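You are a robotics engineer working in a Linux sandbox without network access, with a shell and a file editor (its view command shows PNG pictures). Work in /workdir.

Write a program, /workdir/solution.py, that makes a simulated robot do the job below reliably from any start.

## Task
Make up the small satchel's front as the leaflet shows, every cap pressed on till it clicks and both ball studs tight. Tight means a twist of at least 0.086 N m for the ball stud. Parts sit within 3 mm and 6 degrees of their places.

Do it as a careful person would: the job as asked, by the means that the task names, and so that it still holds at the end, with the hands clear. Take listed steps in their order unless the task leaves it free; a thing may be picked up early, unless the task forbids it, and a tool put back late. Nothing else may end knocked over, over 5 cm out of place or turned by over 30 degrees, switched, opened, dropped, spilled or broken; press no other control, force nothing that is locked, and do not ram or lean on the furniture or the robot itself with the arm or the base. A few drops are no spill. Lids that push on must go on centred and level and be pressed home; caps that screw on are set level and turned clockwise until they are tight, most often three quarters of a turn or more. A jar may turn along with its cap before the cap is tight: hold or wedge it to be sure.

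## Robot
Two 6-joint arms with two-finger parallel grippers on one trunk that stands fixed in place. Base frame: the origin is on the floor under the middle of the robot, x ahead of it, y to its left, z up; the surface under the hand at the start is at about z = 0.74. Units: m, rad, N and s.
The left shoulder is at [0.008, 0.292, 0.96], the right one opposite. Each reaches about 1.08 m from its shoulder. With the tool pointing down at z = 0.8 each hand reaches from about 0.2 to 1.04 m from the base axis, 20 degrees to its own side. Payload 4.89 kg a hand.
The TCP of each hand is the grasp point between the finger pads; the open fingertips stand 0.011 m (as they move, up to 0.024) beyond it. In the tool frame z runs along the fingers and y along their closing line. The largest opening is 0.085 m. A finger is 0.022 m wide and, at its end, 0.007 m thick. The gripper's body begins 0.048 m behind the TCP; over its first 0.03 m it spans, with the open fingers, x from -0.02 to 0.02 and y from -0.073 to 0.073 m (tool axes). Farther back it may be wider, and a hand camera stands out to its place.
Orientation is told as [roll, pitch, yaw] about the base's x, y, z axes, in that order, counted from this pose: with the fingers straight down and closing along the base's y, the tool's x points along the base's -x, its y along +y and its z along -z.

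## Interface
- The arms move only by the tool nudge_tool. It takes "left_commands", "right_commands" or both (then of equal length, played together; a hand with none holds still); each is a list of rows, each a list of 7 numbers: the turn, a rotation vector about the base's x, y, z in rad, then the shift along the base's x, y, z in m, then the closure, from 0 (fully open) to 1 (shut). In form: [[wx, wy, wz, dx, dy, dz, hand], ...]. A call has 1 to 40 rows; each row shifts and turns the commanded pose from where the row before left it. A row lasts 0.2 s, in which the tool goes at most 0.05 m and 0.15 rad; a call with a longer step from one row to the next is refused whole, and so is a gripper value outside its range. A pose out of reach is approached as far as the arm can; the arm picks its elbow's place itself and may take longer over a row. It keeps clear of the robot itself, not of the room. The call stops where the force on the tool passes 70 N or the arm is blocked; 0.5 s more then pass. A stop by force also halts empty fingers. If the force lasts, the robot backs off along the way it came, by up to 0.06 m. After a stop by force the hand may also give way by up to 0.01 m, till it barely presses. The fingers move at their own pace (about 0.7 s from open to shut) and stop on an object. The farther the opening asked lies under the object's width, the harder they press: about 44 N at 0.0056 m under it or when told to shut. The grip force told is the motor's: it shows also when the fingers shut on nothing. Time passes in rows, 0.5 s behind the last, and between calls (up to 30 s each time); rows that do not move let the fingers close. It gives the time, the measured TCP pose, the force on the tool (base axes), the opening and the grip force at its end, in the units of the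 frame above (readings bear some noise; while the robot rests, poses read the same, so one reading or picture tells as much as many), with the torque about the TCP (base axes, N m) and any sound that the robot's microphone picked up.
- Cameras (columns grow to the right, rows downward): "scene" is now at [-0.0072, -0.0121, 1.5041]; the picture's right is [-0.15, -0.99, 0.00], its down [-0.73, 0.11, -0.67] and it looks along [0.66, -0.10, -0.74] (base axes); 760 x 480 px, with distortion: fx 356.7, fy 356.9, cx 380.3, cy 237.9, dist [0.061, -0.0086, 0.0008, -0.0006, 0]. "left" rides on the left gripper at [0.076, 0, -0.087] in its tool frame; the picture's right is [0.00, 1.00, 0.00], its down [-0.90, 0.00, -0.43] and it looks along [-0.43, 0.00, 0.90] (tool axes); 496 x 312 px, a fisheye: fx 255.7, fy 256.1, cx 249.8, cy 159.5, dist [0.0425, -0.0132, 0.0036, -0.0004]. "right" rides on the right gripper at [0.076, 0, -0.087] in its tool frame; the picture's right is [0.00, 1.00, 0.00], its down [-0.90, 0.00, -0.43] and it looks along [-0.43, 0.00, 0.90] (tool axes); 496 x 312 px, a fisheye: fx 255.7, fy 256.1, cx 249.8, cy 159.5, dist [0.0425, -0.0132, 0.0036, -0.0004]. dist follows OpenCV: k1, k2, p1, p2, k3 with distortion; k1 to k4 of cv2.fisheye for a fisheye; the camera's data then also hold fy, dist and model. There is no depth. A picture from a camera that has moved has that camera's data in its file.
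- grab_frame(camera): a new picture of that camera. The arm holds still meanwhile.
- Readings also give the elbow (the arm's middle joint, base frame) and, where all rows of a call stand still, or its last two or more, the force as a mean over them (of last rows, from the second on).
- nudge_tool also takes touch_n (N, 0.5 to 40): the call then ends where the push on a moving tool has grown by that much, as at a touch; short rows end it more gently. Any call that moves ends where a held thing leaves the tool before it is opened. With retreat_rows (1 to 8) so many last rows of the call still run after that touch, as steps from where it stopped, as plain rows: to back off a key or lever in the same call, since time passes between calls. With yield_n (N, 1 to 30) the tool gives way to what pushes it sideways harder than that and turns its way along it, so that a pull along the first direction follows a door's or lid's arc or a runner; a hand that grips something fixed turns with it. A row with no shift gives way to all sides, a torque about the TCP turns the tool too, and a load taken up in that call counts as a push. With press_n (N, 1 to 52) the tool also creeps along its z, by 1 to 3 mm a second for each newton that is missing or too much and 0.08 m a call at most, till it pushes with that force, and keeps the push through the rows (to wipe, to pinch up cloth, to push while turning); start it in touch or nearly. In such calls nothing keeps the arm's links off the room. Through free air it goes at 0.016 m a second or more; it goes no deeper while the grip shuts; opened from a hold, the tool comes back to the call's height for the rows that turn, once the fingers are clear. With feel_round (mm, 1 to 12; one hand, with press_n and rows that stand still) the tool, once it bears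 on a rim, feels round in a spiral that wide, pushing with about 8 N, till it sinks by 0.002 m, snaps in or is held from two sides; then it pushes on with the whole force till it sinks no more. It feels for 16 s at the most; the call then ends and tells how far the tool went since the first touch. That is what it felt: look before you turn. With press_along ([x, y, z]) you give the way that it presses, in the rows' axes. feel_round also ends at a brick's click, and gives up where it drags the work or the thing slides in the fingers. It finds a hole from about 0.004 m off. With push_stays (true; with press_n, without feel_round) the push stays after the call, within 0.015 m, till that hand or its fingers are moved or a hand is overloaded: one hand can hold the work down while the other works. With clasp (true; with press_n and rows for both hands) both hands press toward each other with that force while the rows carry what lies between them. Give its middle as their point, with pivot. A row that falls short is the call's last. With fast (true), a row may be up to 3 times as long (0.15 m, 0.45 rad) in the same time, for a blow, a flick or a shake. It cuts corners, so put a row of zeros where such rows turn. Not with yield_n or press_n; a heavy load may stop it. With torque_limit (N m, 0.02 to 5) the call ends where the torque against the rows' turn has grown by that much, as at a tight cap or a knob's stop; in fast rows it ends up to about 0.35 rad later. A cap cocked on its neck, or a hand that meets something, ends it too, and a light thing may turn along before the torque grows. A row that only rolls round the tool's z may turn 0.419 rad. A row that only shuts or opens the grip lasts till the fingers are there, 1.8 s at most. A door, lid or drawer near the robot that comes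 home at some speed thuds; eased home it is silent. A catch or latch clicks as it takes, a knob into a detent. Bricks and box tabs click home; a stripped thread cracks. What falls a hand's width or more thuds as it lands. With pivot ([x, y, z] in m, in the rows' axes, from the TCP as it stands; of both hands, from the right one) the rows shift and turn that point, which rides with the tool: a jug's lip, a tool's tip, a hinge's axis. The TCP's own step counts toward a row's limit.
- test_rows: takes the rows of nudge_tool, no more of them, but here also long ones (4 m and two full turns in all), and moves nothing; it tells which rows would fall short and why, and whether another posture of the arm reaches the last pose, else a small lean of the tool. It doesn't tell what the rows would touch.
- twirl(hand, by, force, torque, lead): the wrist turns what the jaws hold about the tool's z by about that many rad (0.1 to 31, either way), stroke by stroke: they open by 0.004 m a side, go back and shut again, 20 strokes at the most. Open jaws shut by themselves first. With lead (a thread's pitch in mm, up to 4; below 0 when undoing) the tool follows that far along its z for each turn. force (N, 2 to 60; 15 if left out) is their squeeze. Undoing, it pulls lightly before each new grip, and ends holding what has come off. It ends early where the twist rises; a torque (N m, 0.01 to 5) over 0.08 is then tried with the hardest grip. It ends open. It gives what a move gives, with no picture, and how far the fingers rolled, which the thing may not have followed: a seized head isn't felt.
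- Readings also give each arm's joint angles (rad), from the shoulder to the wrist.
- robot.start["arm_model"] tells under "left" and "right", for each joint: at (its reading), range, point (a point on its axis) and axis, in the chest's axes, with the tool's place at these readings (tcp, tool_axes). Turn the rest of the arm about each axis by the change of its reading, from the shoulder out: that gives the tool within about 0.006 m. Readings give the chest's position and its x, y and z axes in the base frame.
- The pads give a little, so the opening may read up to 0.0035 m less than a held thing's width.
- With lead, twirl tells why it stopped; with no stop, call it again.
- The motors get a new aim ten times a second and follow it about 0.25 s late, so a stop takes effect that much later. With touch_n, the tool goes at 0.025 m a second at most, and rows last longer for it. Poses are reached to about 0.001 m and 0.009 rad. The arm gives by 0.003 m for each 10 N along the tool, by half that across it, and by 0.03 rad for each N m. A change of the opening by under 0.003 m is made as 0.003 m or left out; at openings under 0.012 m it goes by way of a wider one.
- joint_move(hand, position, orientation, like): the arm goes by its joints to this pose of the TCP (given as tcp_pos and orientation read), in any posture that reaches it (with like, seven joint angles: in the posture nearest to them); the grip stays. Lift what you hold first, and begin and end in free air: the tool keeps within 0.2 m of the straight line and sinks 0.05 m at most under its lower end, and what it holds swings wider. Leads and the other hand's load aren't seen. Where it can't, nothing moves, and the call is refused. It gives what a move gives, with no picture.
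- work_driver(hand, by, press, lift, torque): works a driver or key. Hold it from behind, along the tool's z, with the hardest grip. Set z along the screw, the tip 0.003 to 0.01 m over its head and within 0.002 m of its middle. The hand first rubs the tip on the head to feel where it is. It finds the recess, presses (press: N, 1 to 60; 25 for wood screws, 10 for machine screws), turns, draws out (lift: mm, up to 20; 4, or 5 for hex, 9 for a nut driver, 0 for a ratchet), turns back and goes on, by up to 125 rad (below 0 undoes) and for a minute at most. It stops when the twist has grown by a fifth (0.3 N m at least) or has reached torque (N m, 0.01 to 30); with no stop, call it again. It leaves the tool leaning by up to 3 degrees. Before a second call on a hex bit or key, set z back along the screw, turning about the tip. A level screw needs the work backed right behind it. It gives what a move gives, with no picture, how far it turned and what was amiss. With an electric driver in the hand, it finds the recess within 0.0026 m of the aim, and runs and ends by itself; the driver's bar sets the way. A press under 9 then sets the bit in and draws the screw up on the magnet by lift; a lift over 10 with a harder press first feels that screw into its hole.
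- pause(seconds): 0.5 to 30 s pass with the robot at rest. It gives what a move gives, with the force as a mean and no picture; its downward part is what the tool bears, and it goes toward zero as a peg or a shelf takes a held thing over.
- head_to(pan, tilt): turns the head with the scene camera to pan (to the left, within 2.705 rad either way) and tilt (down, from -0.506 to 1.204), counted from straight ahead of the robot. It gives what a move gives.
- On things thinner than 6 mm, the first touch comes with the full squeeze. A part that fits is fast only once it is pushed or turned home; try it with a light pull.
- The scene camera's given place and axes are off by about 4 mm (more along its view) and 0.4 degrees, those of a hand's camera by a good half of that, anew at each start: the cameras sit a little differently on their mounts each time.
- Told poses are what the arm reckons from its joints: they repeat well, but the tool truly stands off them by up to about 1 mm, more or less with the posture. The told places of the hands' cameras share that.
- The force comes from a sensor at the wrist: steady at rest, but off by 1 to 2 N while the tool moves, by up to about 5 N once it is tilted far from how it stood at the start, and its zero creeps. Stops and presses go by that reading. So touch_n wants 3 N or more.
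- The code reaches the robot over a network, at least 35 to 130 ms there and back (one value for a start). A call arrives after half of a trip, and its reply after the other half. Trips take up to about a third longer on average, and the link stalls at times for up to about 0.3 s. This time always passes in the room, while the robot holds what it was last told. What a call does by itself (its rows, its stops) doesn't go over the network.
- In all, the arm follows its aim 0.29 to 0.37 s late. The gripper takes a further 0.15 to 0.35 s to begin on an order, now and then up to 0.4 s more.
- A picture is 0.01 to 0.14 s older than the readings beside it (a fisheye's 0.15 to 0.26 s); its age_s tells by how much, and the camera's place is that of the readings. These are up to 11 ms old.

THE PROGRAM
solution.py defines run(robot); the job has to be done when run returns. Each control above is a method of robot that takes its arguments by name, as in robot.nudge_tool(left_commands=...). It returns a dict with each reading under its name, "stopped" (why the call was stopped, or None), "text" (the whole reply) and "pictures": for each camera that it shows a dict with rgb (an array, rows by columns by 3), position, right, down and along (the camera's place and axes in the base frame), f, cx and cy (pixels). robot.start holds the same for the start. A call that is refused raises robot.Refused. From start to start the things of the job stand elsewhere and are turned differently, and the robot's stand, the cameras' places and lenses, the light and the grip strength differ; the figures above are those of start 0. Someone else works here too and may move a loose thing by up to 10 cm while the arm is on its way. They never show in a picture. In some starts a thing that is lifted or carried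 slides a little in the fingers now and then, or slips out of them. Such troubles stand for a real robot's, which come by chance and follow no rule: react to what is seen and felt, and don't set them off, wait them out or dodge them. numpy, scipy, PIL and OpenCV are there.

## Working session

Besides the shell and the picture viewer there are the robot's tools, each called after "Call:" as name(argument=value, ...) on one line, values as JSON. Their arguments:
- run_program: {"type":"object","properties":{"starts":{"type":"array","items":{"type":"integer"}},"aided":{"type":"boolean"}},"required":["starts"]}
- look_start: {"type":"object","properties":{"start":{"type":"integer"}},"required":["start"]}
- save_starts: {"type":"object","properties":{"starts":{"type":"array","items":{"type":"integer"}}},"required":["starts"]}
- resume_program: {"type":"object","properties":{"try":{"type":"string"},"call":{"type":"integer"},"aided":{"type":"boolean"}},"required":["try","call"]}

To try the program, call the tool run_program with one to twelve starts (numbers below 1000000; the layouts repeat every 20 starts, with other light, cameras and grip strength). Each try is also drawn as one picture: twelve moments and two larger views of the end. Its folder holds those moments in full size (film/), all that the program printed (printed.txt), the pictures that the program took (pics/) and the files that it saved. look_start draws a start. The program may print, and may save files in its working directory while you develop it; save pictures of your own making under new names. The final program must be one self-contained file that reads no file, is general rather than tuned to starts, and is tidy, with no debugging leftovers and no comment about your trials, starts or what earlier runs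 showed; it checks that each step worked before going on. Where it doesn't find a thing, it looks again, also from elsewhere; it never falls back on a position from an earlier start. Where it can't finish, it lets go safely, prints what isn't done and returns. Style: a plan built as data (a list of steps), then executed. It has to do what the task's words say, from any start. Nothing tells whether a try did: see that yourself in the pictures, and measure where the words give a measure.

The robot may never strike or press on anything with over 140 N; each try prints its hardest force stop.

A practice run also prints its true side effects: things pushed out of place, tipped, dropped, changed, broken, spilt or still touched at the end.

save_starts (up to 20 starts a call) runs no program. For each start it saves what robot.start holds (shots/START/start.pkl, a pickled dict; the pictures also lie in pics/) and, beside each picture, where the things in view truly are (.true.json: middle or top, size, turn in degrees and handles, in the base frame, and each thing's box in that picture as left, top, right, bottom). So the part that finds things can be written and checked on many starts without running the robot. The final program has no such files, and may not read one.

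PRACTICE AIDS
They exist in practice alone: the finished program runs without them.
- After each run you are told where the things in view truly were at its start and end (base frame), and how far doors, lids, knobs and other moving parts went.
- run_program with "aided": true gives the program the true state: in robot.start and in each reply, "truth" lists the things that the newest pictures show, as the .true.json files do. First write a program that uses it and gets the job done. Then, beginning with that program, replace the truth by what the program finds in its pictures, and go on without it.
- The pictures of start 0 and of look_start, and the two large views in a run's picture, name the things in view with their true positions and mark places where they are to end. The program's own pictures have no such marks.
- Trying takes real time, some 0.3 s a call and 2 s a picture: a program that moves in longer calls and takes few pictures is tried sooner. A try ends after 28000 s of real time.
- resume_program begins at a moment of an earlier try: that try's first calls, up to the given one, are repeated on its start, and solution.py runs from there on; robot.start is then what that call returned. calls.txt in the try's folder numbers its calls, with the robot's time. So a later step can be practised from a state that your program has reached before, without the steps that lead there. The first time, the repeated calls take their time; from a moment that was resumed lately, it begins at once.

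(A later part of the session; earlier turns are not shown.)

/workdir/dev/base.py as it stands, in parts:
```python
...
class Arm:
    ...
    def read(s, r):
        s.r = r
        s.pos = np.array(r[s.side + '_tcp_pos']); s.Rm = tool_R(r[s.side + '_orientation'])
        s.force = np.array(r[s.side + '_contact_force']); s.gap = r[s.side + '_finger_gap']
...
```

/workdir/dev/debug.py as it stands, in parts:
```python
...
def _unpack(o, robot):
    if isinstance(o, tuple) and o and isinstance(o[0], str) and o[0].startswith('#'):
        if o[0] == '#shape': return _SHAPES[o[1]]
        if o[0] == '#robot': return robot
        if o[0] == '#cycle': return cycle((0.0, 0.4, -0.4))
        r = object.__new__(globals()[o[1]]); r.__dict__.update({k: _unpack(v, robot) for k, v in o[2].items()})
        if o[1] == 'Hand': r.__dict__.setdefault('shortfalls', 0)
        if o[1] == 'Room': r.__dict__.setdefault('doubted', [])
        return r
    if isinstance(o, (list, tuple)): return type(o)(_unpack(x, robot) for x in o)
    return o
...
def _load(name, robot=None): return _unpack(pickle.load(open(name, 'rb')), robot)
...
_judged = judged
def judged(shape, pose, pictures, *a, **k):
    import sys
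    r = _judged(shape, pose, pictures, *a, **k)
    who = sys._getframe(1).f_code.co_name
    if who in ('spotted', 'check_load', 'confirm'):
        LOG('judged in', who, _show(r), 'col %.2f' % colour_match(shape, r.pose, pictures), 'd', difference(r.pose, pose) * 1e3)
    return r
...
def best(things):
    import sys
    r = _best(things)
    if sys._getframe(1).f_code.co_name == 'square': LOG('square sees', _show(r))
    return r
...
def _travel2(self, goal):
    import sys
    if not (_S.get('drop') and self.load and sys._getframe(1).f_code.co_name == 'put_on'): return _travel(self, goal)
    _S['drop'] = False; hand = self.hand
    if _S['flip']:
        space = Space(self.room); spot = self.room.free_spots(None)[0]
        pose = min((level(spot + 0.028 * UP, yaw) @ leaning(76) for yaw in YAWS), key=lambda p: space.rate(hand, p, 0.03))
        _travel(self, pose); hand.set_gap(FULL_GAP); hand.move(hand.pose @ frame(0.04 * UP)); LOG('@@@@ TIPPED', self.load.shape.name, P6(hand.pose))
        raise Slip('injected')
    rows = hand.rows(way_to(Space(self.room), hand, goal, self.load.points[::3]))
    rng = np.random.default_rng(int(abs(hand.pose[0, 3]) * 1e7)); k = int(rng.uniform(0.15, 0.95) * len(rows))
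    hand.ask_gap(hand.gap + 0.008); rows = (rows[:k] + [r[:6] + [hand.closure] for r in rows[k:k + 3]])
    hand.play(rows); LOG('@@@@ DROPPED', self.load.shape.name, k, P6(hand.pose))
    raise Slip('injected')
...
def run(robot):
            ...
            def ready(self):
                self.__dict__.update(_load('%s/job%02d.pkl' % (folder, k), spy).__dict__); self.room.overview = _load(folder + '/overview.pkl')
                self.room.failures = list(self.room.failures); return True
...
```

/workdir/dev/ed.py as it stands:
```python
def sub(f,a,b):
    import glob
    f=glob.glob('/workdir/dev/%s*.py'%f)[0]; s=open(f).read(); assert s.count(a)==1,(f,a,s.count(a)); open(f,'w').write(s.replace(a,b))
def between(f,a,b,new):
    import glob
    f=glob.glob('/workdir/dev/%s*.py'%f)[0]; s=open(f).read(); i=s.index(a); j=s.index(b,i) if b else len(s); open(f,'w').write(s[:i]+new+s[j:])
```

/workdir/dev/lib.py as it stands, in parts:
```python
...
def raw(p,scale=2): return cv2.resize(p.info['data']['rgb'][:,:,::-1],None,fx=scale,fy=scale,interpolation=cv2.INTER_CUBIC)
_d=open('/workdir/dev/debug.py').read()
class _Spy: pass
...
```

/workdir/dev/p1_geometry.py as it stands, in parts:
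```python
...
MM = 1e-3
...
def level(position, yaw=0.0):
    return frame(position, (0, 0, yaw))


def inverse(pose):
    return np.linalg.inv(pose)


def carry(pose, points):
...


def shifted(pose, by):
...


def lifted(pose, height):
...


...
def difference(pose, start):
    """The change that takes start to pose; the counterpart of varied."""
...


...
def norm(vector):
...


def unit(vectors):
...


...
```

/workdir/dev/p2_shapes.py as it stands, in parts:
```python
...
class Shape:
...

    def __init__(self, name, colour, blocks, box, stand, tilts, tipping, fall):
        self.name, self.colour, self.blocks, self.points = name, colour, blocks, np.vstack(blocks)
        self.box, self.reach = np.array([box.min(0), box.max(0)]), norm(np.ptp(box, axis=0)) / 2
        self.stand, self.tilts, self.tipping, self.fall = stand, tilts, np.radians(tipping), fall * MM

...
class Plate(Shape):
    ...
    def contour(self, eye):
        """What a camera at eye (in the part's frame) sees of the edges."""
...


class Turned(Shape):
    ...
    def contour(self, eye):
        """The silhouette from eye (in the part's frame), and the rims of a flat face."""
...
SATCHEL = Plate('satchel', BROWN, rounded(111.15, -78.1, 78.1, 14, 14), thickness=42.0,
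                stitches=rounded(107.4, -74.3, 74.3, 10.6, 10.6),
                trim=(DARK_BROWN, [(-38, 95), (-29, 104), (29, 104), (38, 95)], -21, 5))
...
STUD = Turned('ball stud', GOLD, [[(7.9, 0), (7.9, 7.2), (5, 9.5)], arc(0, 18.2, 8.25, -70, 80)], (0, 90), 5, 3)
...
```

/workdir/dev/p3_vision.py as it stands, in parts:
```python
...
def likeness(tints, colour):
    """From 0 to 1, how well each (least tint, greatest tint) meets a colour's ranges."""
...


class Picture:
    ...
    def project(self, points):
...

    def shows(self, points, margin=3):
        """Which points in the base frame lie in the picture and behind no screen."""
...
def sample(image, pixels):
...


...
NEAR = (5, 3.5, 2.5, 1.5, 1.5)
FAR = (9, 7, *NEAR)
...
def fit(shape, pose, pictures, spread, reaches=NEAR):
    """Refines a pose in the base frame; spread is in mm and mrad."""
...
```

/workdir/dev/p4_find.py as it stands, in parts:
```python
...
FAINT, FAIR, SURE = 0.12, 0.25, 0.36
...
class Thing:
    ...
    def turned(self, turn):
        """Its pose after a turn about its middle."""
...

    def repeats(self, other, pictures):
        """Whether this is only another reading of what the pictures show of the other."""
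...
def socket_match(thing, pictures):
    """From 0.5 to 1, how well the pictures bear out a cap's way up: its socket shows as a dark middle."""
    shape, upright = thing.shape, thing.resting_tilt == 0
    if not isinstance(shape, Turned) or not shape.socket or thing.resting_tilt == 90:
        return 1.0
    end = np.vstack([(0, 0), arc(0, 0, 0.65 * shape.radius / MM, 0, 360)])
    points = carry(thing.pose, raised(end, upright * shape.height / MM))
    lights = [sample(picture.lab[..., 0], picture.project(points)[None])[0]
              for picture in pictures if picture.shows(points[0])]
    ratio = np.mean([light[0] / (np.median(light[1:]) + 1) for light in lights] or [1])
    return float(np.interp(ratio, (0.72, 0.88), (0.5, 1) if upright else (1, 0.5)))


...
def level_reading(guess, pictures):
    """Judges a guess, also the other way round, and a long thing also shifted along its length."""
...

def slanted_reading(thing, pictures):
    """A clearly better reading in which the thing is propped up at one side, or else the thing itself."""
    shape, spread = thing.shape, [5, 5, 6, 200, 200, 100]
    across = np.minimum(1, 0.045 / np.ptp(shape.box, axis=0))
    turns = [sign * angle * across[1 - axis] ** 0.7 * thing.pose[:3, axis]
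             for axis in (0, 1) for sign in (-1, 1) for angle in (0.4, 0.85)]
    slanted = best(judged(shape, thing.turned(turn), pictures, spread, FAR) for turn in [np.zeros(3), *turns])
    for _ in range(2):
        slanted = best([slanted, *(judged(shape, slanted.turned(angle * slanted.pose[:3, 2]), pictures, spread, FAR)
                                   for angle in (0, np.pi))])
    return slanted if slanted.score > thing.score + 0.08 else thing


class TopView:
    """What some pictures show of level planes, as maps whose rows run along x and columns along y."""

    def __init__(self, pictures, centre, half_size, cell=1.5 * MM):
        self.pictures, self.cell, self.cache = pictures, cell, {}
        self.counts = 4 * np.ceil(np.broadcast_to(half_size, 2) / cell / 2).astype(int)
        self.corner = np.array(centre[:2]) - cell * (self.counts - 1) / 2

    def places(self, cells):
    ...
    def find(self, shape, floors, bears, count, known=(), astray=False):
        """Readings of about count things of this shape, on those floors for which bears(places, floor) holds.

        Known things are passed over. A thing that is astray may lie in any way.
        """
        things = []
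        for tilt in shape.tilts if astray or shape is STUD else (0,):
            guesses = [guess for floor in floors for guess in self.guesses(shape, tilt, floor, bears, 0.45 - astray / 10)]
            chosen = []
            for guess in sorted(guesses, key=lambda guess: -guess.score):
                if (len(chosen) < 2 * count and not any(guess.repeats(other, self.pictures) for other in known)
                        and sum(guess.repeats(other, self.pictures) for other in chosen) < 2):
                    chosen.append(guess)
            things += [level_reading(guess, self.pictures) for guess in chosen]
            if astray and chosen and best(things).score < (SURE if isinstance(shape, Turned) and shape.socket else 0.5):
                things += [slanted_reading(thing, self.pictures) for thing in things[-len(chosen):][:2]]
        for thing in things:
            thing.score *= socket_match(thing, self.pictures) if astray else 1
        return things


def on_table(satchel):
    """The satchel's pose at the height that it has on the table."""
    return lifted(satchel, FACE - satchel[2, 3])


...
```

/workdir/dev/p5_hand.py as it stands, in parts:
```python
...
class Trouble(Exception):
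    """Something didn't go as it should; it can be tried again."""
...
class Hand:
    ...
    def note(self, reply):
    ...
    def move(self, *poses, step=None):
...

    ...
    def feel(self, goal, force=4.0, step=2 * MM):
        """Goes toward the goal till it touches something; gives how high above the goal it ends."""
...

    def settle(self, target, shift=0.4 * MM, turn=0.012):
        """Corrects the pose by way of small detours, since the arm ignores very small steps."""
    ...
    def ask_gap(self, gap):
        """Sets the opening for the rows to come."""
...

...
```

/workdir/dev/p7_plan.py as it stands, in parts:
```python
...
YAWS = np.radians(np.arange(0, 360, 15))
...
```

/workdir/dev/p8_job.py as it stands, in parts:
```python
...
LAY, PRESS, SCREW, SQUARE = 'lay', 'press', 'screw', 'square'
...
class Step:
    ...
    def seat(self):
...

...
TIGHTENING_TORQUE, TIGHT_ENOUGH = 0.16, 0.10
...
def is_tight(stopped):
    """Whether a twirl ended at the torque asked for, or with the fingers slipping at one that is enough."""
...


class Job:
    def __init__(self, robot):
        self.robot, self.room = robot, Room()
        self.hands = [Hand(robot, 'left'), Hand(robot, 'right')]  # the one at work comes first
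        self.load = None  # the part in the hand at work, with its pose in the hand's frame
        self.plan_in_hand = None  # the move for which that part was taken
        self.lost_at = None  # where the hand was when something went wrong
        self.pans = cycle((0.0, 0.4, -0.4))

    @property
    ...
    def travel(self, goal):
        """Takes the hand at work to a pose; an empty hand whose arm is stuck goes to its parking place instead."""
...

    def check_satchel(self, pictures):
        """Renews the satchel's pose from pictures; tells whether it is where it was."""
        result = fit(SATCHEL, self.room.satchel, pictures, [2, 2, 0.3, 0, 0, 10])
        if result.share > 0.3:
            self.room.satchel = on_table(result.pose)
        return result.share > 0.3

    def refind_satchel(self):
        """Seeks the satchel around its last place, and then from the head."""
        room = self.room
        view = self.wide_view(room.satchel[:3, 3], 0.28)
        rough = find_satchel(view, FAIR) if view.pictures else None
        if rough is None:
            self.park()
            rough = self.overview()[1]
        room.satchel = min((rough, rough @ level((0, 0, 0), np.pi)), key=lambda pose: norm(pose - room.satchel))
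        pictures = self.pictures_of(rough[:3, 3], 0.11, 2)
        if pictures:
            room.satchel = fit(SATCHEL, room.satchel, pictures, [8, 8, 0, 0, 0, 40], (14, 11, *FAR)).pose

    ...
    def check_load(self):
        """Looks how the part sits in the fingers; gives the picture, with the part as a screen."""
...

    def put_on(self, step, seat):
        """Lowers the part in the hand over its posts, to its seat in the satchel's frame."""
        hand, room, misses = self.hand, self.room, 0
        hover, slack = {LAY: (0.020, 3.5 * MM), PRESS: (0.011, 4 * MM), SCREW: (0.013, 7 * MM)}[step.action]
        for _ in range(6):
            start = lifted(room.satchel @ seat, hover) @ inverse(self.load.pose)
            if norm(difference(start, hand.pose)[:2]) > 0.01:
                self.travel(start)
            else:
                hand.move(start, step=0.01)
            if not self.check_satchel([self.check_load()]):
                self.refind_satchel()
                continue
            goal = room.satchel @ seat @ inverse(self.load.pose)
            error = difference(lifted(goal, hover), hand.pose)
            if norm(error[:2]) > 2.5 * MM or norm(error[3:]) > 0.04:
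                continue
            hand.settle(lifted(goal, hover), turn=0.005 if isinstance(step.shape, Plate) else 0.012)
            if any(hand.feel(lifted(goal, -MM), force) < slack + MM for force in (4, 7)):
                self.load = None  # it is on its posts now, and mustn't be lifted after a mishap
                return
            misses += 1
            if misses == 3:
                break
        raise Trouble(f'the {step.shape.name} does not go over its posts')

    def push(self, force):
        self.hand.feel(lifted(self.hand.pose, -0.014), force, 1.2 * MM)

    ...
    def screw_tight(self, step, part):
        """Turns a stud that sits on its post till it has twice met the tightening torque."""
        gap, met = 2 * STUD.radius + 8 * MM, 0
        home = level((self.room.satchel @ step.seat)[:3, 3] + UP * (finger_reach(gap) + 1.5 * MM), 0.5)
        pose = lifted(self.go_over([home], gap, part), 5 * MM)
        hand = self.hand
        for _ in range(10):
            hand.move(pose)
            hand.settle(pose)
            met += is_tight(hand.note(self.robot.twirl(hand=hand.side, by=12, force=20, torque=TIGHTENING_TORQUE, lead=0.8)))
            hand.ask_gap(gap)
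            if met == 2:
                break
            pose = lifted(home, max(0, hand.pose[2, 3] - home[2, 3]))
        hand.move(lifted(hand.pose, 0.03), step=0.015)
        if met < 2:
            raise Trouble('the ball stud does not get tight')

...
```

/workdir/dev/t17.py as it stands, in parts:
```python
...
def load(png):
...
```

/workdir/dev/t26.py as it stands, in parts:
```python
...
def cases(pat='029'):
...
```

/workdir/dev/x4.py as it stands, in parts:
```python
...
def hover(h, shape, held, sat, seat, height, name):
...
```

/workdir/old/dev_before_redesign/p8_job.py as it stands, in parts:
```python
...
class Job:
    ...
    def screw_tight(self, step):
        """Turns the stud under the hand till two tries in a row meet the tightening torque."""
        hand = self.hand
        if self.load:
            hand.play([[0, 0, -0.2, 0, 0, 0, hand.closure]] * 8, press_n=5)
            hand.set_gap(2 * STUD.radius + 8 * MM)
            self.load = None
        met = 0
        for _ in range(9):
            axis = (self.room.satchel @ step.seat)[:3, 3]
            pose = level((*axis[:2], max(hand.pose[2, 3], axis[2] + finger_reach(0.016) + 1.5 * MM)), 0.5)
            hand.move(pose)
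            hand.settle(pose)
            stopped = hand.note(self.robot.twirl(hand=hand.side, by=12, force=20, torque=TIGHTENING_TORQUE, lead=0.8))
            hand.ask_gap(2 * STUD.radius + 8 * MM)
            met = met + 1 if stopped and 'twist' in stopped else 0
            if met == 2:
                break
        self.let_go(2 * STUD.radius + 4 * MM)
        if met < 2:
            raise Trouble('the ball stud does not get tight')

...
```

```bash
cd /workdir; export OMP_NUM_THREADS=1 OPENBLAS_NUM_THREADS=1; mkdir -p old/dev_029; cp dev/p[0-9]_*.py dev/debug.py old/dev_029/; cat > /tmp/e.py <<'EOF'
exec(open('/workdir/dev/ed.py').read())
sub('p4','''def judged(shape''','''def outline_match(thing, pictures):
    """From 0 to 1, how well a thing's colour ends at its silhouette."""
    contrasts = []
    for picture in pictures:
        eye = carry(inverse(thing.pose), picture.pose[:3, 3])
        points, directions, _ = thing.shape.contour(eye)
        aside = 1.5 * MM * unit(np.cross(directions, eye - points))
        sides = picture.project(carry(thing.pose, [points + aside, points - aside]))
        one, other = likeness(sample(picture.tint, sides), thing.shape.colour)
        contrasts.extend(abs(one - other)[picture.shows(carry(thing.pose, points))])
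    return np.mean(contrasts or [0.0])


def judged(shape''')
between('p4','''def slanted_reading(''','''class TopView''','''def slanted_reading(thing, pictures):
    """The best reading in which the thing may be propped up at one side."""
    shape, spread = thing.shape, [5, 5, 6, 200, 200, 100]
    across = np.minimum(1, 0.045 / np.ptp(shape.box, axis=0))
    turns = [sign * angle * across[1 - axis] ** 0.7 * thing.pose[:3, axis]
             for axis in (0, 1) for sign in (-1, 1) for angle in (0.4, 0.85)]
    slanted = best(judged(shape, thing.turned(turn), pictures, spread, FAR) for turn in [np.zeros(3), *turns])
    for _ in range(2):
        slanted = best([slanted, *(judged(shape, slanted.turned(angle * slanted.pose[:3, 2]), pictures, spread, FAR)
                                   for angle in (0, np.pi))])
    return slanted


''')
between('p4','''        things = []
        for tilt in shape.tilts if astray''','''def on_table''','''        pictures, things, leads = self.pictures, [], []
        for tilt in shape.tilts if astray or shape is STUD else (0,):
            least, chosen = 0.35 if astray else 0.45, []
            guesses = [guess for floor in floors for guess in self.guesses(shape, tilt, floor, bears, least)]
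            for guess in sorted(guesses, key=lambda guess: -guess.score):
                if (len(chosen) < 2 * count and not any(guess.repeats(other, pictures) for other in known)
                        and sum(guess.repeats(other, pictures) for other in chosen) < 2):
                    chosen.append(guess)
            readings = [level_reading(guess, pictures) for guess in chosen]
            things, leads = things + readings, leads + readings[:2]
        if astray and things and best(things).score < (SURE if shape.socket else 0.5):
            things += [slanted for slanted in (slanted_reading(lead, pictures) for lead in leads)
                       if all(slanted.score > other.score + 0.08 for other in things if slanted.repeats(other, pictures))]
        if astray and shape.socket:
            for thing in things:
                thing.score *= socket_match(thing, pictures)
        if shape is STUD:
            matches = {thing: outline_match(thing, pictures) + 0.05 for thing in things}
            for thing in things:
                rivals = [other for other in things if thing.repeats(other, pictures)]
                thing.score *= matches[thing] / max(map(matches.get, [thing, *rivals]))
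        return things


''')
sub('p4','''    if not isinstance(shape, Turned) or not shape.socket or thing.resting_tilt == 90:''','''    if thing.resting_tilt == 90:''')
sub('p2','''    def __init__(self, name, colour, blocks, box, stand, tilts, tipping, fall):''','''    socket = None

    def __init__(self, name, colour, blocks, box, stand, tilts, tipping, fall):''')
between('p8','''    def check_satchel''','''    def refind_satchel''','''    def check_satchel(self, pictures):
        """Renews the satchel's pose from pictures, by little unless they clearly ask for more; tells whether they show it."""
        close, wide = (fit(SATCHEL, self.room.satchel, pictures, [2, 2, 0.3, 0, 0, 10], reaches)
                       for reaches in (NEAR[2:], NEAR))
        result = wide if wide.share > close.share + 0.05 else close
        if result.share > 0.3:
            self.room.satchel = on_table(result.pose)
        return result.share > 0.3

''')
between('p8','''    def put_on(self''','''    def push(self''','''    def hover(self, seat, height):
        """Brings the part in the hand over a seat in the satchel's frame; gives the hand's pose with the part on that seat."""
        hand, room = self.hand, self.room
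        for _ in range(5):
            start = lifted(room.satchel @ seat, height) @ inverse(self.load.pose)
            if norm(difference(start, hand.pose)[:2]) > 0.01:
                self.travel(start)
            else:
                hand.move(start, step=0.01)
            if not self.check_satchel([self.check_load()]):
                self.refind_satchel()
                continue
            goal = room.satchel @ seat @ inverse(self.load.pose)
            error = difference(lifted(goal, height), hand.pose)
            if norm(error[:2]) < 2.5 * MM and norm(error[3:]) < 0.04:
                return goal
        raise Trouble(f'the {self.load.shape.name} does not come to rest over its seat')

    def put_on(self, step, seat):
        """Lowers the part in the hand over its posts. If it misses them, the satchel is measured anew, then felt for."""
        height, slack = {LAY: (0.020, 4.5 * MM), PRESS: (0.011, 5 * MM), SCREW: (0.013, 8 * MM)}[step.action]
        for misses in range(5):
            if misses == 1:
                self.refind_satchel()
            goal = shifted(self.hover(seat, height), next(self.offsets) if misses > 1 else np.zeros(3))
            self.hand.settle(lifted(goal, height), turn=0.005 if isinstance(step.shape, Plate) else 0.012)
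            if any(self.hand.feel(lifted(goal, -MM), force) < slack for force in (4, 7)):
                self.load = None  # it is on its posts now, and mustn't be lifted after a mishap
                return
        raise Trouble(f'the {step.shape.name} does not go over its posts')

''')
sub('p8','''        self.pans = cycle((0.0, 0.4, -0.4))
''','''        self.pans = cycle((0.0, 0.4, -0.4))  # where the head looks next
        self.offsets = cycle(1.4 * MM * level((0, 0, 0), yaw)[:3, 0] for yaw in YAWS[[0, 8, 16, 12, 20, 4]])
''')
sub('p8','''            met += is_tight(hand.note(self.robot.twirl(hand=hand.side, by=12, force=20, torque=TIGHTENING_TORQUE, lead=0.8)))
            hand.ask_gap(gap)
            if met == 2:
''','''            stopped = hand.note(self.robot.twirl(hand=hand.side, by=12, force=20, torque=TIGHTENING_TORQUE, lead=0.8))
            hand.ask_gap(gap)
            met += is_tight(stopped)
            if met == 2 or 'hold nothing' in (stopped or ''):
''')
EOF
python3 /tmp/e.py
python3 - <<'EOF'
s=open('/workdir/dev/debug.py').read()
s=s.replace("if o[0] == '#cycle': return cycle((0.0, 0.4, -0.4))","if o[0] == '#cycle': return None")
s=s.replace("self.__dict__.update(_load('%s/job%02d.pkl' % (folder, k), spy).__dict__)","self.__dict__.update({a: b for a, b in _load('%s/job%02d.pkl' % (folder, k), spy).__dict__.items() if a not in ('pans', 'offsets')})")
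s=s.replace("sys._getframe(1).f_code.co_name == 'put_on'","sys._getframe(1).f_code.co_name == 'hover'")
open('/workdir/dev/debug.py','w').write(s)
EOF
timeout 500 python3 dev/t27.py '029_start[45][179]' | cut -c1-200
cat > /tmp/v.py <<'EOF'
exec(open('/workdir/dev/t26.py').read().split("if __name__")[0])
rows=[]
for n,k,loaded,p,room,st in cases():
    sat=room.satchel; c,w=(fit(SATCHEL,sat,[p],[2,2,.3,0,0,10],r) for r in (NEAR[2:],NEAR))
    d=norm((c.pose@st.seat-w.pose@st.seat)[:2,3])*1e3
    rows.append((d,c.share,w.share))
    if d>0.4: print(n,k,loaded,'%.1f'%d,'%.2f %.2f'%(c.share,w.share),(difference(c.pose,sat)*1e3)[:2],(difference(w.pose,sat)*1e3)[:2])
print(len(rows))
EOF
timeout 300 python3 /tmp/v.py
```

```text
47 72 (798 -402 768 t0) 0.61/1.00
47 75 (812 -347 755 t90) 0.56/0.91
49 71 (832 -397 768 t0) 0.45/0.99
49 74 (813 -336 757 t90) 0.50/0.92
51 71 (840 -370 756 t90) 0.53/0.91 | (822 -338 757 t90) 0.47/0.95 | (843 -371 756 t90) 0.38/0.80
51 74 (840 -370 756 t90) 0.51/0.89 | (843 -370 757 t90) 0.47/0.87 | (822 -339 756 t90) 0.45/0.86
51 81 (840 -370 756 t90) 0.51/0.90 | (821 -339 757 t90) 0.50/0.86 | (844 -371 756 t90) 0.43/0.84
57 72 (782 -420 756 t90) 0.59/0.94
57 75 (796 -360 756 t90) 0.58/0.93
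48 4 True 0.6 0.46 0.46 [-0.34  0.95] [-0.94  0.95]
50 4 True 1.2 0.52 0.53 [-1.61  0.92] [-2.81  0.95]
50 12 True 0.5 0.59 0.69 [ 0.55 -1.09] [ 0.13 -1.31]
50 21 False 2.4 0.31 0.66 [-0.56 -1.08] [-2.01 -1.5 ]
56 5 True 1.3 0.42 0.61 [0.49 0.5 ] [0.21 1.81]
57 11 True 2.2 0.42 0.54 [0.62 0.35] [-1.47  0.29]
479
```

```bash
cd /workdir; ls; ls dev; wc -l dev/p*.py; cat dev/build.sh; cat dev/chk.sh
```

```text
dev
old
pics
runs
shots
solution.py
start0
ba0.py
base.py
build.sh
cal1.py
cal2.py
cal3.py
cal4.py
chk.sh
crops.py
debug.py
e1.py
e2.py
e3.py
e4.py
ed.py
ends.py
lg.sh
lib.py
mc.sh
mountL.pkl
mountR.pkl
mounts.pkl
p1_geometry.py
p2_shapes.py
p3_vision.py
p4_find.py
p5_hand.py
p6_room.py
p7_plan.py
p8_job.py
room20.pkl
room21.pkl
room22.pkl
room23.pkl
room24.pkl
room25.pkl
room26.pkl
room27.pkl
room28.pkl
room29.pkl
room31.pkl
room33.pkl
room36.pkl
room37.pkl
room39.pkl
t1.py
t10.py
t11.py
t12.py
t13.py
t14.py
t15.py
t16.py
t17.py
t18.py
t19.py
t2.py
t20.py
t21.py
t22.py
t23.py
t24.py
t25.py
t26.py
t27.py
t3.py
t4.py
t5.py
t6.py
t7.py
t8.py
t9.py
v10.py
v11.py
v12.py
v13.py
v14.py
v15.py
v16.py
v17.py
v7.py
v8.py
v9.py
x1.py
x2.py
x2b.py
x3.py
x4.py
x5.py
x6.py
x_common.py
  102 dev/p1_geometry.py
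  263 dev/p2_shapes.py
  170 dev/p3_vision.py
  286 dev/p4_find.py
  143 dev/p5_hand.py
  219 dev/p6_room.py
  268 dev/p7_plan.py
  552 dev/p8_job.py
 2003 total
#!/bin/bash
# build.sh [clean | FOLDER STEP]
cd /workdir
if [ "$1" = clean ]; then cat dev/p[0-9]_*.py > solution.py; else cat dev/p[0-9]_*.py dev/debug.py > solution.py; fi
if [ -n "$2" ]; then sed -i "s|^RESUME = None|RESUME = ('/workdir/runs/$1', $2)|" solution.py; fi
python3 -c "import ast;ast.parse(open('/workdir/solution.py').read())"
if [ -n "$INJECT" ]; then sed -i "s|^INJECT = None|INJECT = $INJECT|" solution.py; fi
#!/bin/bash
for d in /workdir/runs/$1_start*; do
  echo "$(basename $d) snaps $(grep -c "heard.*snap" $d/log.txt) thuds $(grep -c "heard.*thud" $d/log.txt) crack $(grep -c "heard.*crack" $d/log.txt) troubles $(grep -c "trying again" $d/printed.txt) $(grep END $d/log.txt | sed 's/.*END//') | $(grep "> twirl" $d/log.txt | sed -e 's/.*twirl \[\] //' -e 's/.*at about \([0-9.]*\) N m.*/slip\1/' -e 's/^the twist.*/T/' -e 's/^ *{.*/-/' | tr '\n' ' ' | cut -c1-120)"
done
```

```bash
cd /workdir; dev/build.sh; cat dev/p1_geometry.py dev/p2_shapes.py
```

```text
import re
from collections import Counter
from contextlib import suppress
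from copy import copy
from dataclasses import dataclass
from functools import lru_cache
from itertools import cycle

import cv2
import numpy as np
from scipy.spatial.transform import Rotation

MM = 1e-3
UP = np.array([0.0, 0.0, 1.0])


# ---------------------------------------------------------------- poses

def frame(position=(0, 0, 0), turn=(0, 0, 0)):
    """A 4 x 4 pose from a position and a rotation vector."""
    pose = np.eye(4)
    pose[:3, :3] = cv2.Rodrigues(np.array(turn, float))[0]
    pose[:3, 3] = position
    return pose


def level(position, yaw=0.0):
    return frame(position, (0, 0, yaw))


def inverse(pose):
    return np.linalg.inv(pose)


def carry(pose, points):
    return np.asarray(points, float) @ pose[:3, :3].T + pose[:3, 3]


def shifted(pose, by):
    return frame(by) @ pose


def lifted(pose, height):
    return shifted(pose, (0, 0, height))


def varied(pose, change):
    """The pose shifted by change[:3] and turned in place by change[3:], in the outer axes."""
    result = frame(turn=change[3:6]) @ pose
    result[:3, 3] = pose[:3, 3] + change[:3]
    return result


def difference(pose, start):
    """The change that takes start to pose; the counterpart of varied."""
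    turn = Rotation.from_matrix(pose[:3, :3] @ start[:3, :3].T).as_rotvec()
    return np.r_[pose[:3, 3] - start[:3, 3], turn]


def yaw_of(pose):
    """The turn about the vertical, told by the y axis, so that a lean about that axis doesn't change it."""
    return np.arctan2(-pose[0, 1], pose[1, 1])


def glide(start, end, step, turn):
    """Even steps from one pose to another, with the yaw and the lean changing apart."""
    ends = np.array([np.r_[pose[:3, 3], yaw_of(pose), difference(pose, level((0, 0, 0), yaw_of(pose)))[3:]
                           @ level((0, 0, 0), yaw_of(pose))[:3, :3]] for pose in (start, end)])
    change = ends[1] - ends[0]
    count = max(1, int(np.ceil(max(norm(change[:3]) / step, norm(change[3:]) / turn))))
    return [level(at[:3], at[3]) @ frame(turn=at[4:]) for at in np.linspace(*ends, count + 1)[1:]]


def tilt_of(pose):
    return np.arccos(np.clip(pose[2, 2], -1, 1))


def leaning(degrees):
    return frame(turn=(0, np.radians(degrees), 0))


def wrap(angle):
    return (angle + np.pi) % (2 * np.pi) - np.pi


def norm(vector):
    return float(np.linalg.norm(vector))


def unit(vectors):
    return vectors / (np.linalg.norm(vectors, axis=-1, keepdims=True) + 1e-12)


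def covers(outline, point):
    """Whether a level outline has the point over or under it."""
    return cv2.pointPolygonTest(outline[:, :2].astype(np.float32), tuple(point[:2].tolist()), False) >= 0


def lattice(low, high, spacing):
    """Evenly spaced points that fill a box, its faces included."""
    axes = [np.linspace(a, b, 1 + int(np.ceil((b - a) / spacing))) for a, b in zip(low, high)]
    return np.stack(np.meshgrid(*axes, indexing='ij'), -1).reshape(-1, len(axes))


# ---------------------------------------------------------------- shapes (drawn in mm)

STEP, LIGHT_LINE, DARK_LINE = 0, 1, -1
HOLE_RADIUS = 2.5

# Heights of the surfaces that things rest on.
TABLE, BOARD, PEDESTAL, RISER, FACE = 0.740, 0.748, 0.755, 0.757, 0.782
TABLE_FRONT = 0.33  # nothing lies nearer to the robot

# A colour is a range of log(red / green) and a range of log(blue / green), after white balance.
GREY = (-0.08, 0.08), (-0.11, 0.10)
WOOD = (0.09, 0.27), (-0.38, -0.12)
TAN = (0.08, 0.32), (-0.47, -0.18)
SUEDE = (0.11, 0.25), (-0.33, -0.15)
CREAM = (-0.03, 0.18), (-0.35, -0.10)
BROWN = (0.27, 0.62), (-0.48, -0.16)
DARK_BROWN = (0.17, 0.50), (-0.22, 0.02)
GREEN = (-0.75, -0.18), (-0.16, 0.14)
RED = (0.55, 1.40), (-0.25, 0.25)
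GOLD = (0.03, 0.50), (-2.00, -0.42)
BLUE = (-1.00, -0.12), (0.18, 1.10)
PINK = (0.22, 0.80), (0.03, 0.40)


def arc(x, y, radius, start, end):
    angles = np.radians(np.linspace(start, end, 2 + int(abs(end - start) / 12)))
    return np.c_[x + radius * np.cos(angles), y + radius * np.sin(angles)]


def mirrored(right_half):
    """A closed anticlockwise outline from its right half, given from the bottom up."""
    half = np.vstack(right_half).astype(float)
    return np.vstack([half, half[::-1] * (-1, 1), half[:1]])


def rounded(half_width, bottom, top, bottom_radius, top_radius):
    return mirrored([arc(half_width - bottom_radius, bottom + bottom_radius, bottom_radius, -90, 0),
                     arc(half_width - top_radius, top - top_radius, top_radius, 0, 90)])


def raised(line, height):
    """Points in m from a flat line and its height, both in mm."""
    return np.c_[line, np.full(len(line), height)] * MM


def along(line, spacing):
    """Evenly spaced points on a line of points, and the line's direction at each."""
    run = np.r_[0, np.cumsum(np.linalg.norm(np.diff(line, axis=0), axis=1))]
    count = max(2, int(round(run[-1] / spacing)))
    places = (np.arange(count) + 0.5) * run[-1] / count

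    def at(offset):
        return np.stack([np.interp(places + offset, run, column) for column in line.T], -1)

    return at(0), unit(at(0.3 * spacing) - at(-0.3 * spacing))


def contour_of(lines):
    """Points, directions and kinds from (line in m, spacing in mm, kind of edge) entries."""
    pieces = []
    for line, spacing, kind in lines:
        points, directions = along(line, spacing * MM)
        pieces.append((points, directions, np.full(len(points), kind)))
    return [np.concatenate(column) for column in zip(*pieces)]


class Shape:
    """blocks are sets of points whose hulls hold the shape, and stand is the height at which it is laid out.

    tilts are those at which it can lie. To right it, it may be let go at a tilt up to tipping, from as high as fall.
    """

    socket = None

    def __init__(self, name, colour, blocks, box, stand, tilts, tipping, fall):
        self.name, self.colour, self.blocks, self.points = name, colour, blocks, np.vstack(blocks)
        self.box, self.reach = np.array([box.min(0), box.max(0)]), norm(np.ptp(box, axis=0)) / 2
        self.stand, self.tilts, self.tipping, self.fall = stand, tilts, np.radians(tipping), fall * MM

    def rest(self, tilt=0):
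        """Its pose when it lies at this tilt on a floor at height 0."""
        return lifted(leaning(tilt), -carry(leaning(tilt), self.points)[:, 2].min())

    def upper_spots(self, pose):
        """The colour of the side that is up in this pose, and points on it."""
        return self.spots(pose[2, :3])[0]


class Plate(Shape):
    """A flat part with its origin on its face and a plain back; y points to the satchel's handle."""

    def __init__(self, name, colour, outline, holes=(), stitches=None, marks=(), thickness=4.0, trim=None):
        self.height, holes = thickness * MM, np.reshape(holes, (-1, 2))
        spacing = np.clip(np.ptp(outline, axis=0).max() / 80, 0.9, 2.2)
        top, bottom = ([(raised(outline, z), spacing, STEP)]
                       + [(raised(arc(x, y, HOLE_RADIUS, 0, 360), z), 1.0, STEP) for x, y in holes]
                       for z in (0, -thickness))
        top += [(raised(mark, 0), 1.5, DARK_LINE) for mark in marks]
        if stitches is not None:
            top.append((raised(stitches, 0), 0.6 * spacing, LIGHT_LINE))
        self.from_above = contour_of(top), contour_of(bottom[:1])
        self.from_below = contour_of(bottom), contour_of(top[:1])
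        self.inner = raised([spot for spot in lattice(outline.min(0), outline.max(0), 3 * spacing)
                             if cv2.pointPolygonTest(outline.astype(np.float32), tuple(spot), True) > 4.5
                             and np.all(np.linalg.norm(holes - spot, axis=1) > 5)], 0)
        self.trim, blocks = [], [np.vstack([raised(outline, 0), raised(outline, -thickness)])]
        if trim:
            trim_colour, line, height, radius = trim
            self.trim = [(trim_colour, along(raised(line, height), 2 * MM)[0])]
            blocks.append(np.vstack([raised(arc(x, y, radius, 0, 360), height + radius) for x, y in line]))
        super().__init__(name, colour, blocks, blocks[0], RISER, (0, 180), 72, 30)

    def spots(self, eye):
        """(colour, points) pairs for the side that is turned to eye (in the part's frame)."""
        return [(self.colour, self.inner) if eye[2] > 0 else (SUEDE, self.inner - UP * self.height), *self.trim]

    def contour(self, eye):
        """What a camera at eye (in the part's frame) sees of the edges."""
        near, far = self.from_above if eye[2] > -self.height else self.from_below
        facing = np.sum(np.cross(far[1], UP) * unit(eye - far[0]), axis=1) > 0.3
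        facing &= self.height < 10 * MM
        return [np.concatenate([one, other[facing]]) for one, other in zip(near, far)]


class Turned(Shape):
    """A round part with its origin in the middle of its foot, made of convex (radius, height) profiles.

    A bore goes through it; a socket opens in its foot only.
    """

    def __init__(self, name, colour, profiles, tilts, tipping, fall, bore=None, socket=None):
        self.bore, self.socket = bore, socket
        self.radius, self.height = np.vstack(profiles).max(0) * MM
        ring = unit(along(arc(0, 0, 1, 0, 360), 0.1)[0])
        bodies = [np.vstack([raised(radius * ring, height) for radius, height in profile]) for profile in profiles]
        self.inner = np.vstack([0.6 * body[::7] + 0.4 * body.mean(0) for body in bodies])
        if bore:
            self.inner = raised(0.65 * self.radius / MM * ring[::3], self.height / MM)
        super().__init__(name, colour, bodies, np.vstack(bodies), PEDESTAL, tilts, tipping, fall)

    def spots(self, eye):
        return [(self.colour, self.inner)]

    def contour(self, eye):
        """The silhouette from eye (in the part's frame), and the rims of a flat face."""
        sight = unit(UP * self.height / 2 - eye)
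        axes = np.linalg.svd(sight[None])[2][1:]

        def flat(points):
            return ((points - eye) @ axes.T * norm(eye) / ((points - eye) @ sight)[:, None] / MM).astype(np.float32)

        rims = [body[cv2.convexHull(flat(body), returnPoints=False)[:, 0]] for body in self.blocks]
        pieces = []
        for rim in rims:
            points, directions, kinds = contour_of([(np.vstack([rim, rim[:1]]), 0.7, STEP)])
            free = np.ones(len(points), bool)
            for hull in (flat(other) for other in rims if other is not rim):
                free &= [cv2.pointPolygonTest(hull, (float(u), float(v)), True) < -0.4 for u, v in flat(points)]
            pieces.append((points[free], directions[free], kinds[free]))
        hole = self.bore or (self.socket if sight[2] > 0.4 else None)
        if hole:
            top = self.height / MM if eye[2] > 0 else 0.0
            near = np.degrees(np.arctan2(eye[1], eye[0]))
            pieces.append(contour_of([(raised(arc(0, 0, hole, 0, 360), top), 0.6, STEP),
                                      (raised(arc(0, 0, self.radius / MM, near - 55, near + 55), top), 0.7, STEP)]))
        return [np.concatenate(column) for column in zip(*pieces)]


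def domed_cap(name, colour, radius, side, height):
    angles = np.radians(np.linspace(0, 80, 7))
    dome = zip(radius * np.cos(angles), side + (height - side) * np.sin(angles) / np.sin(angles[-1]))
    return Turned(name, colour, [[(radius, 0), *dome]], (0, 90, 180), 92, 9, socket=2.2)


LEAFLET = Plate('leaflet', GREY, rounded(210, 0, 297, 0.3, 0.3), thickness=0.0)
LEAFLET_REST = frame((0, 0, 0.004), (np.radians(60), 0, 0))
SATCHEL = Plate('satchel', BROWN, rounded(111.15, -78.1, 78.1, 14, 14), thickness=42.0,
                stitches=rounded(107.4, -74.3, 74.3, 10.6, 10.6),
                trim=(DARK_BROWN, [(-38, 95), (-29, 104), (29, 104), (38, 95)], -21, 5))
FLAP = Plate('flap panel', GREEN, rounded(105.1, -28.1, 28.1, 19, 4.5),
             [(-89, 6), (-54, 6), (-15, 8), (0, -15), (15, 8), (54, 6), (89, 6)],
             rounded(102.15, -25.05, 25.05, 16, 2.5))
POCKET = Plate('pocket panel', TAN, rounded(102.1, -27.1, 27.1, 13, 3.5), [(-89, -4), (-54, -4), (54, -4), (89, -4)])
BADGE = Plate('cat badge', CREAM, mirrored([arc(11, -8.5, 16.1, -90, 0), (27.1, 11.5), (24, 24.7), (9, 11.6)]),
              [(-15, 5.5), (0, -17.5), (15, 5.5)],
              marks=[[(side * 11.5, low), (side * 22.5, high)]
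                     for side in (-1, 1) for low, high in ((-13, -7.7), (-16.3, -13.5))])
STRAP = Plate('closing strap', DARK_BROWN, mirrored([(0, -61.9), (9.5, -52.8), arc(5.5, 57.7, 4, 0, 90)]),
              [(0, -42), (0, 50)], mirrored([(0, -57.8), (6.55, -51.4), (6.55, 58.7)]))
TAB = Plate('ring tab', RED, rounded(10, -14, 21, 10, 0.3), [(0, 0)],
            trim=(GOLD, [(-12, 19), *arc(0, 22.5, 12, 180, 0), (12, 19)], -2, 1.5))
RIVET_CAP = domed_cap('rivet cap', GOLD, 6.9, 4.2, 6.8)
EYE_CAP = domed_cap('eye cap', BLUE, 6.05, 4.3, 7.2)
NOSE_CAP = domed_cap('nose cap', PINK, 6.05, 4.3, 7.2)
CONCHO = Turned('silver concho', GREY, [[(11.1, 0), (11.1, 4)]], (0,), 45, 30, bore=2.6)
STUD = Turned('ball stud', GOLD, [[(7.9, 0), (7.9, 7.2), (5, 9.5)], arc(0, 18.2, 8.25, -70, 80)], (0, 90), 5, 3)
SATCHEL.inner = SATCHEL.inner[abs(SATCHEL.inner[:, 1]) < 10 * MM]  # the band that the panels leave bare

# The bars that the flat parts are laid out on: opposite corners in the part's frame.
RISERS = {
    FLAP: [((x - 5, -18), (x + 5, 18)) for x in (-30, 30)],
    POCKET: [((x - 5, -18), (x + 5, 18)) for x in (-30, 30)],
    BADGE: [((x - 3, -21), (x + 3, 1)) for x in (-11, 11)],
    STRAP: [((-5, y - 6), (5, y + 6)) for y in (-26, 33)],
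    TAB: [((-5, -8.5), (5, 21.5))],
}

# Boxes that lie within the satchel's body and its handle's bar.
SATCHEL_BOXES = np.array([[(-107, -74, -42), (107, 74, -1.5)], [(-29, 100, -25), (29, 108, -17)]]) * MM

# The satchel's posts: x, y and height.
POSTS = [(0, 27, 13)] + [(side * x, y, height) for side in (-1, 1) for x, y, height in (
    (15, 50, 13), (54.1, 48.1, 13), (89.2, 48.1, 13), (89.2, -44.1, 9), (54.1, -44.1, 17.5))]


# ---------------------------------------------------------------- the hand's shape
# Its frame has the origin at the TCP, z up along the fingers and y along their closing line.

FULL_GAP = 0.085
WRIST, WRIST_RADIUS = 0.242, 0.065  # how far behind the TCP the wrist's joints meet, and their size
FINGER_REACH = ([0.0, 12.3, 21.3, 29.3, 42.4, 55.3, 68.4, 85.1], [24.0, 24.1, 24.0, 23.6, 22.2, 20.0, 16.6, 10.8])
CAMERA_MOUNT = frame((-0.0757, 0, 0.087)) @ leaning(-25.51) @ np.array(
    [[0, 1, 0, 0], [1, 0, 0, 0], [0, 0, -1, 0], [0, 0, 0, 1.0]])


def finger_reach(gap):
    """How far the fingertips stand beyond the TCP at this opening."""
    return float(np.interp(gap / MM, *FINGER_REACH)) * MM


class Pads:
    """The outlines of the wide open finger pads."""

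    edges = contour_of([(np.array(line) * MM, 0.6, STEP) for side in (-1, 1) for line in (
        [(-9.3, side * 43.4, -10), (-9.3, side * 48.4, -10)],
        [(-6.5, side * 42.4, -10), (8, side * 42.4, -10)],
        [(10.1, side * 42.4, -8), (10.1, side * 42.4, 15)])])

    def contour(self, eye):
        return self.edges


def hand_boxes(gap):
    """Boxes in the hand's frame that hold the fingers and the gripper's body."""
    inner, tip = gap / 2 - 0.7 * MM, -finger_reach(gap)
    boxes = [[(-0.022, -0.075, 0.046), (0.022, 0.075, 0.12)]]
    for side in (-1, 1):
        for half, thickness, low, high in ((0.011, 0.009, tip, tip + 0.040), (0.010, 0.017, tip + 0.004, tip + 0.040),
                                           (0.019, 0.040, tip + 0.034, 0.050)):
            near, far = sorted((side * inner, side * (inner + thickness)))
            boxes.append([(-half, near, low), (half, far, high)])
    return np.array(boxes)


@lru_cache(maxsize=None)
def hand_points(gap):
    """Points that fill the fingers, the gripper, its camera and the wrist's tube."""
    fingers = [lattice(low, high, 0.004 if high[0] < 0.015 else 0.012) for low, high in hand_boxes(gap)]
    camera = carry(CAMERA_MOUNT, lattice((-0.018, -0.018, -0.030), (0.018, 0.018, 0.005), 0.012))
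    tube = [raised(arc(0, 0, radius, 0, 360), height) for radius, height in ((40, 72), (42, 110), (48, 150), (50, 200))]
    return np.vstack([*fingers, camera, *tube])
```

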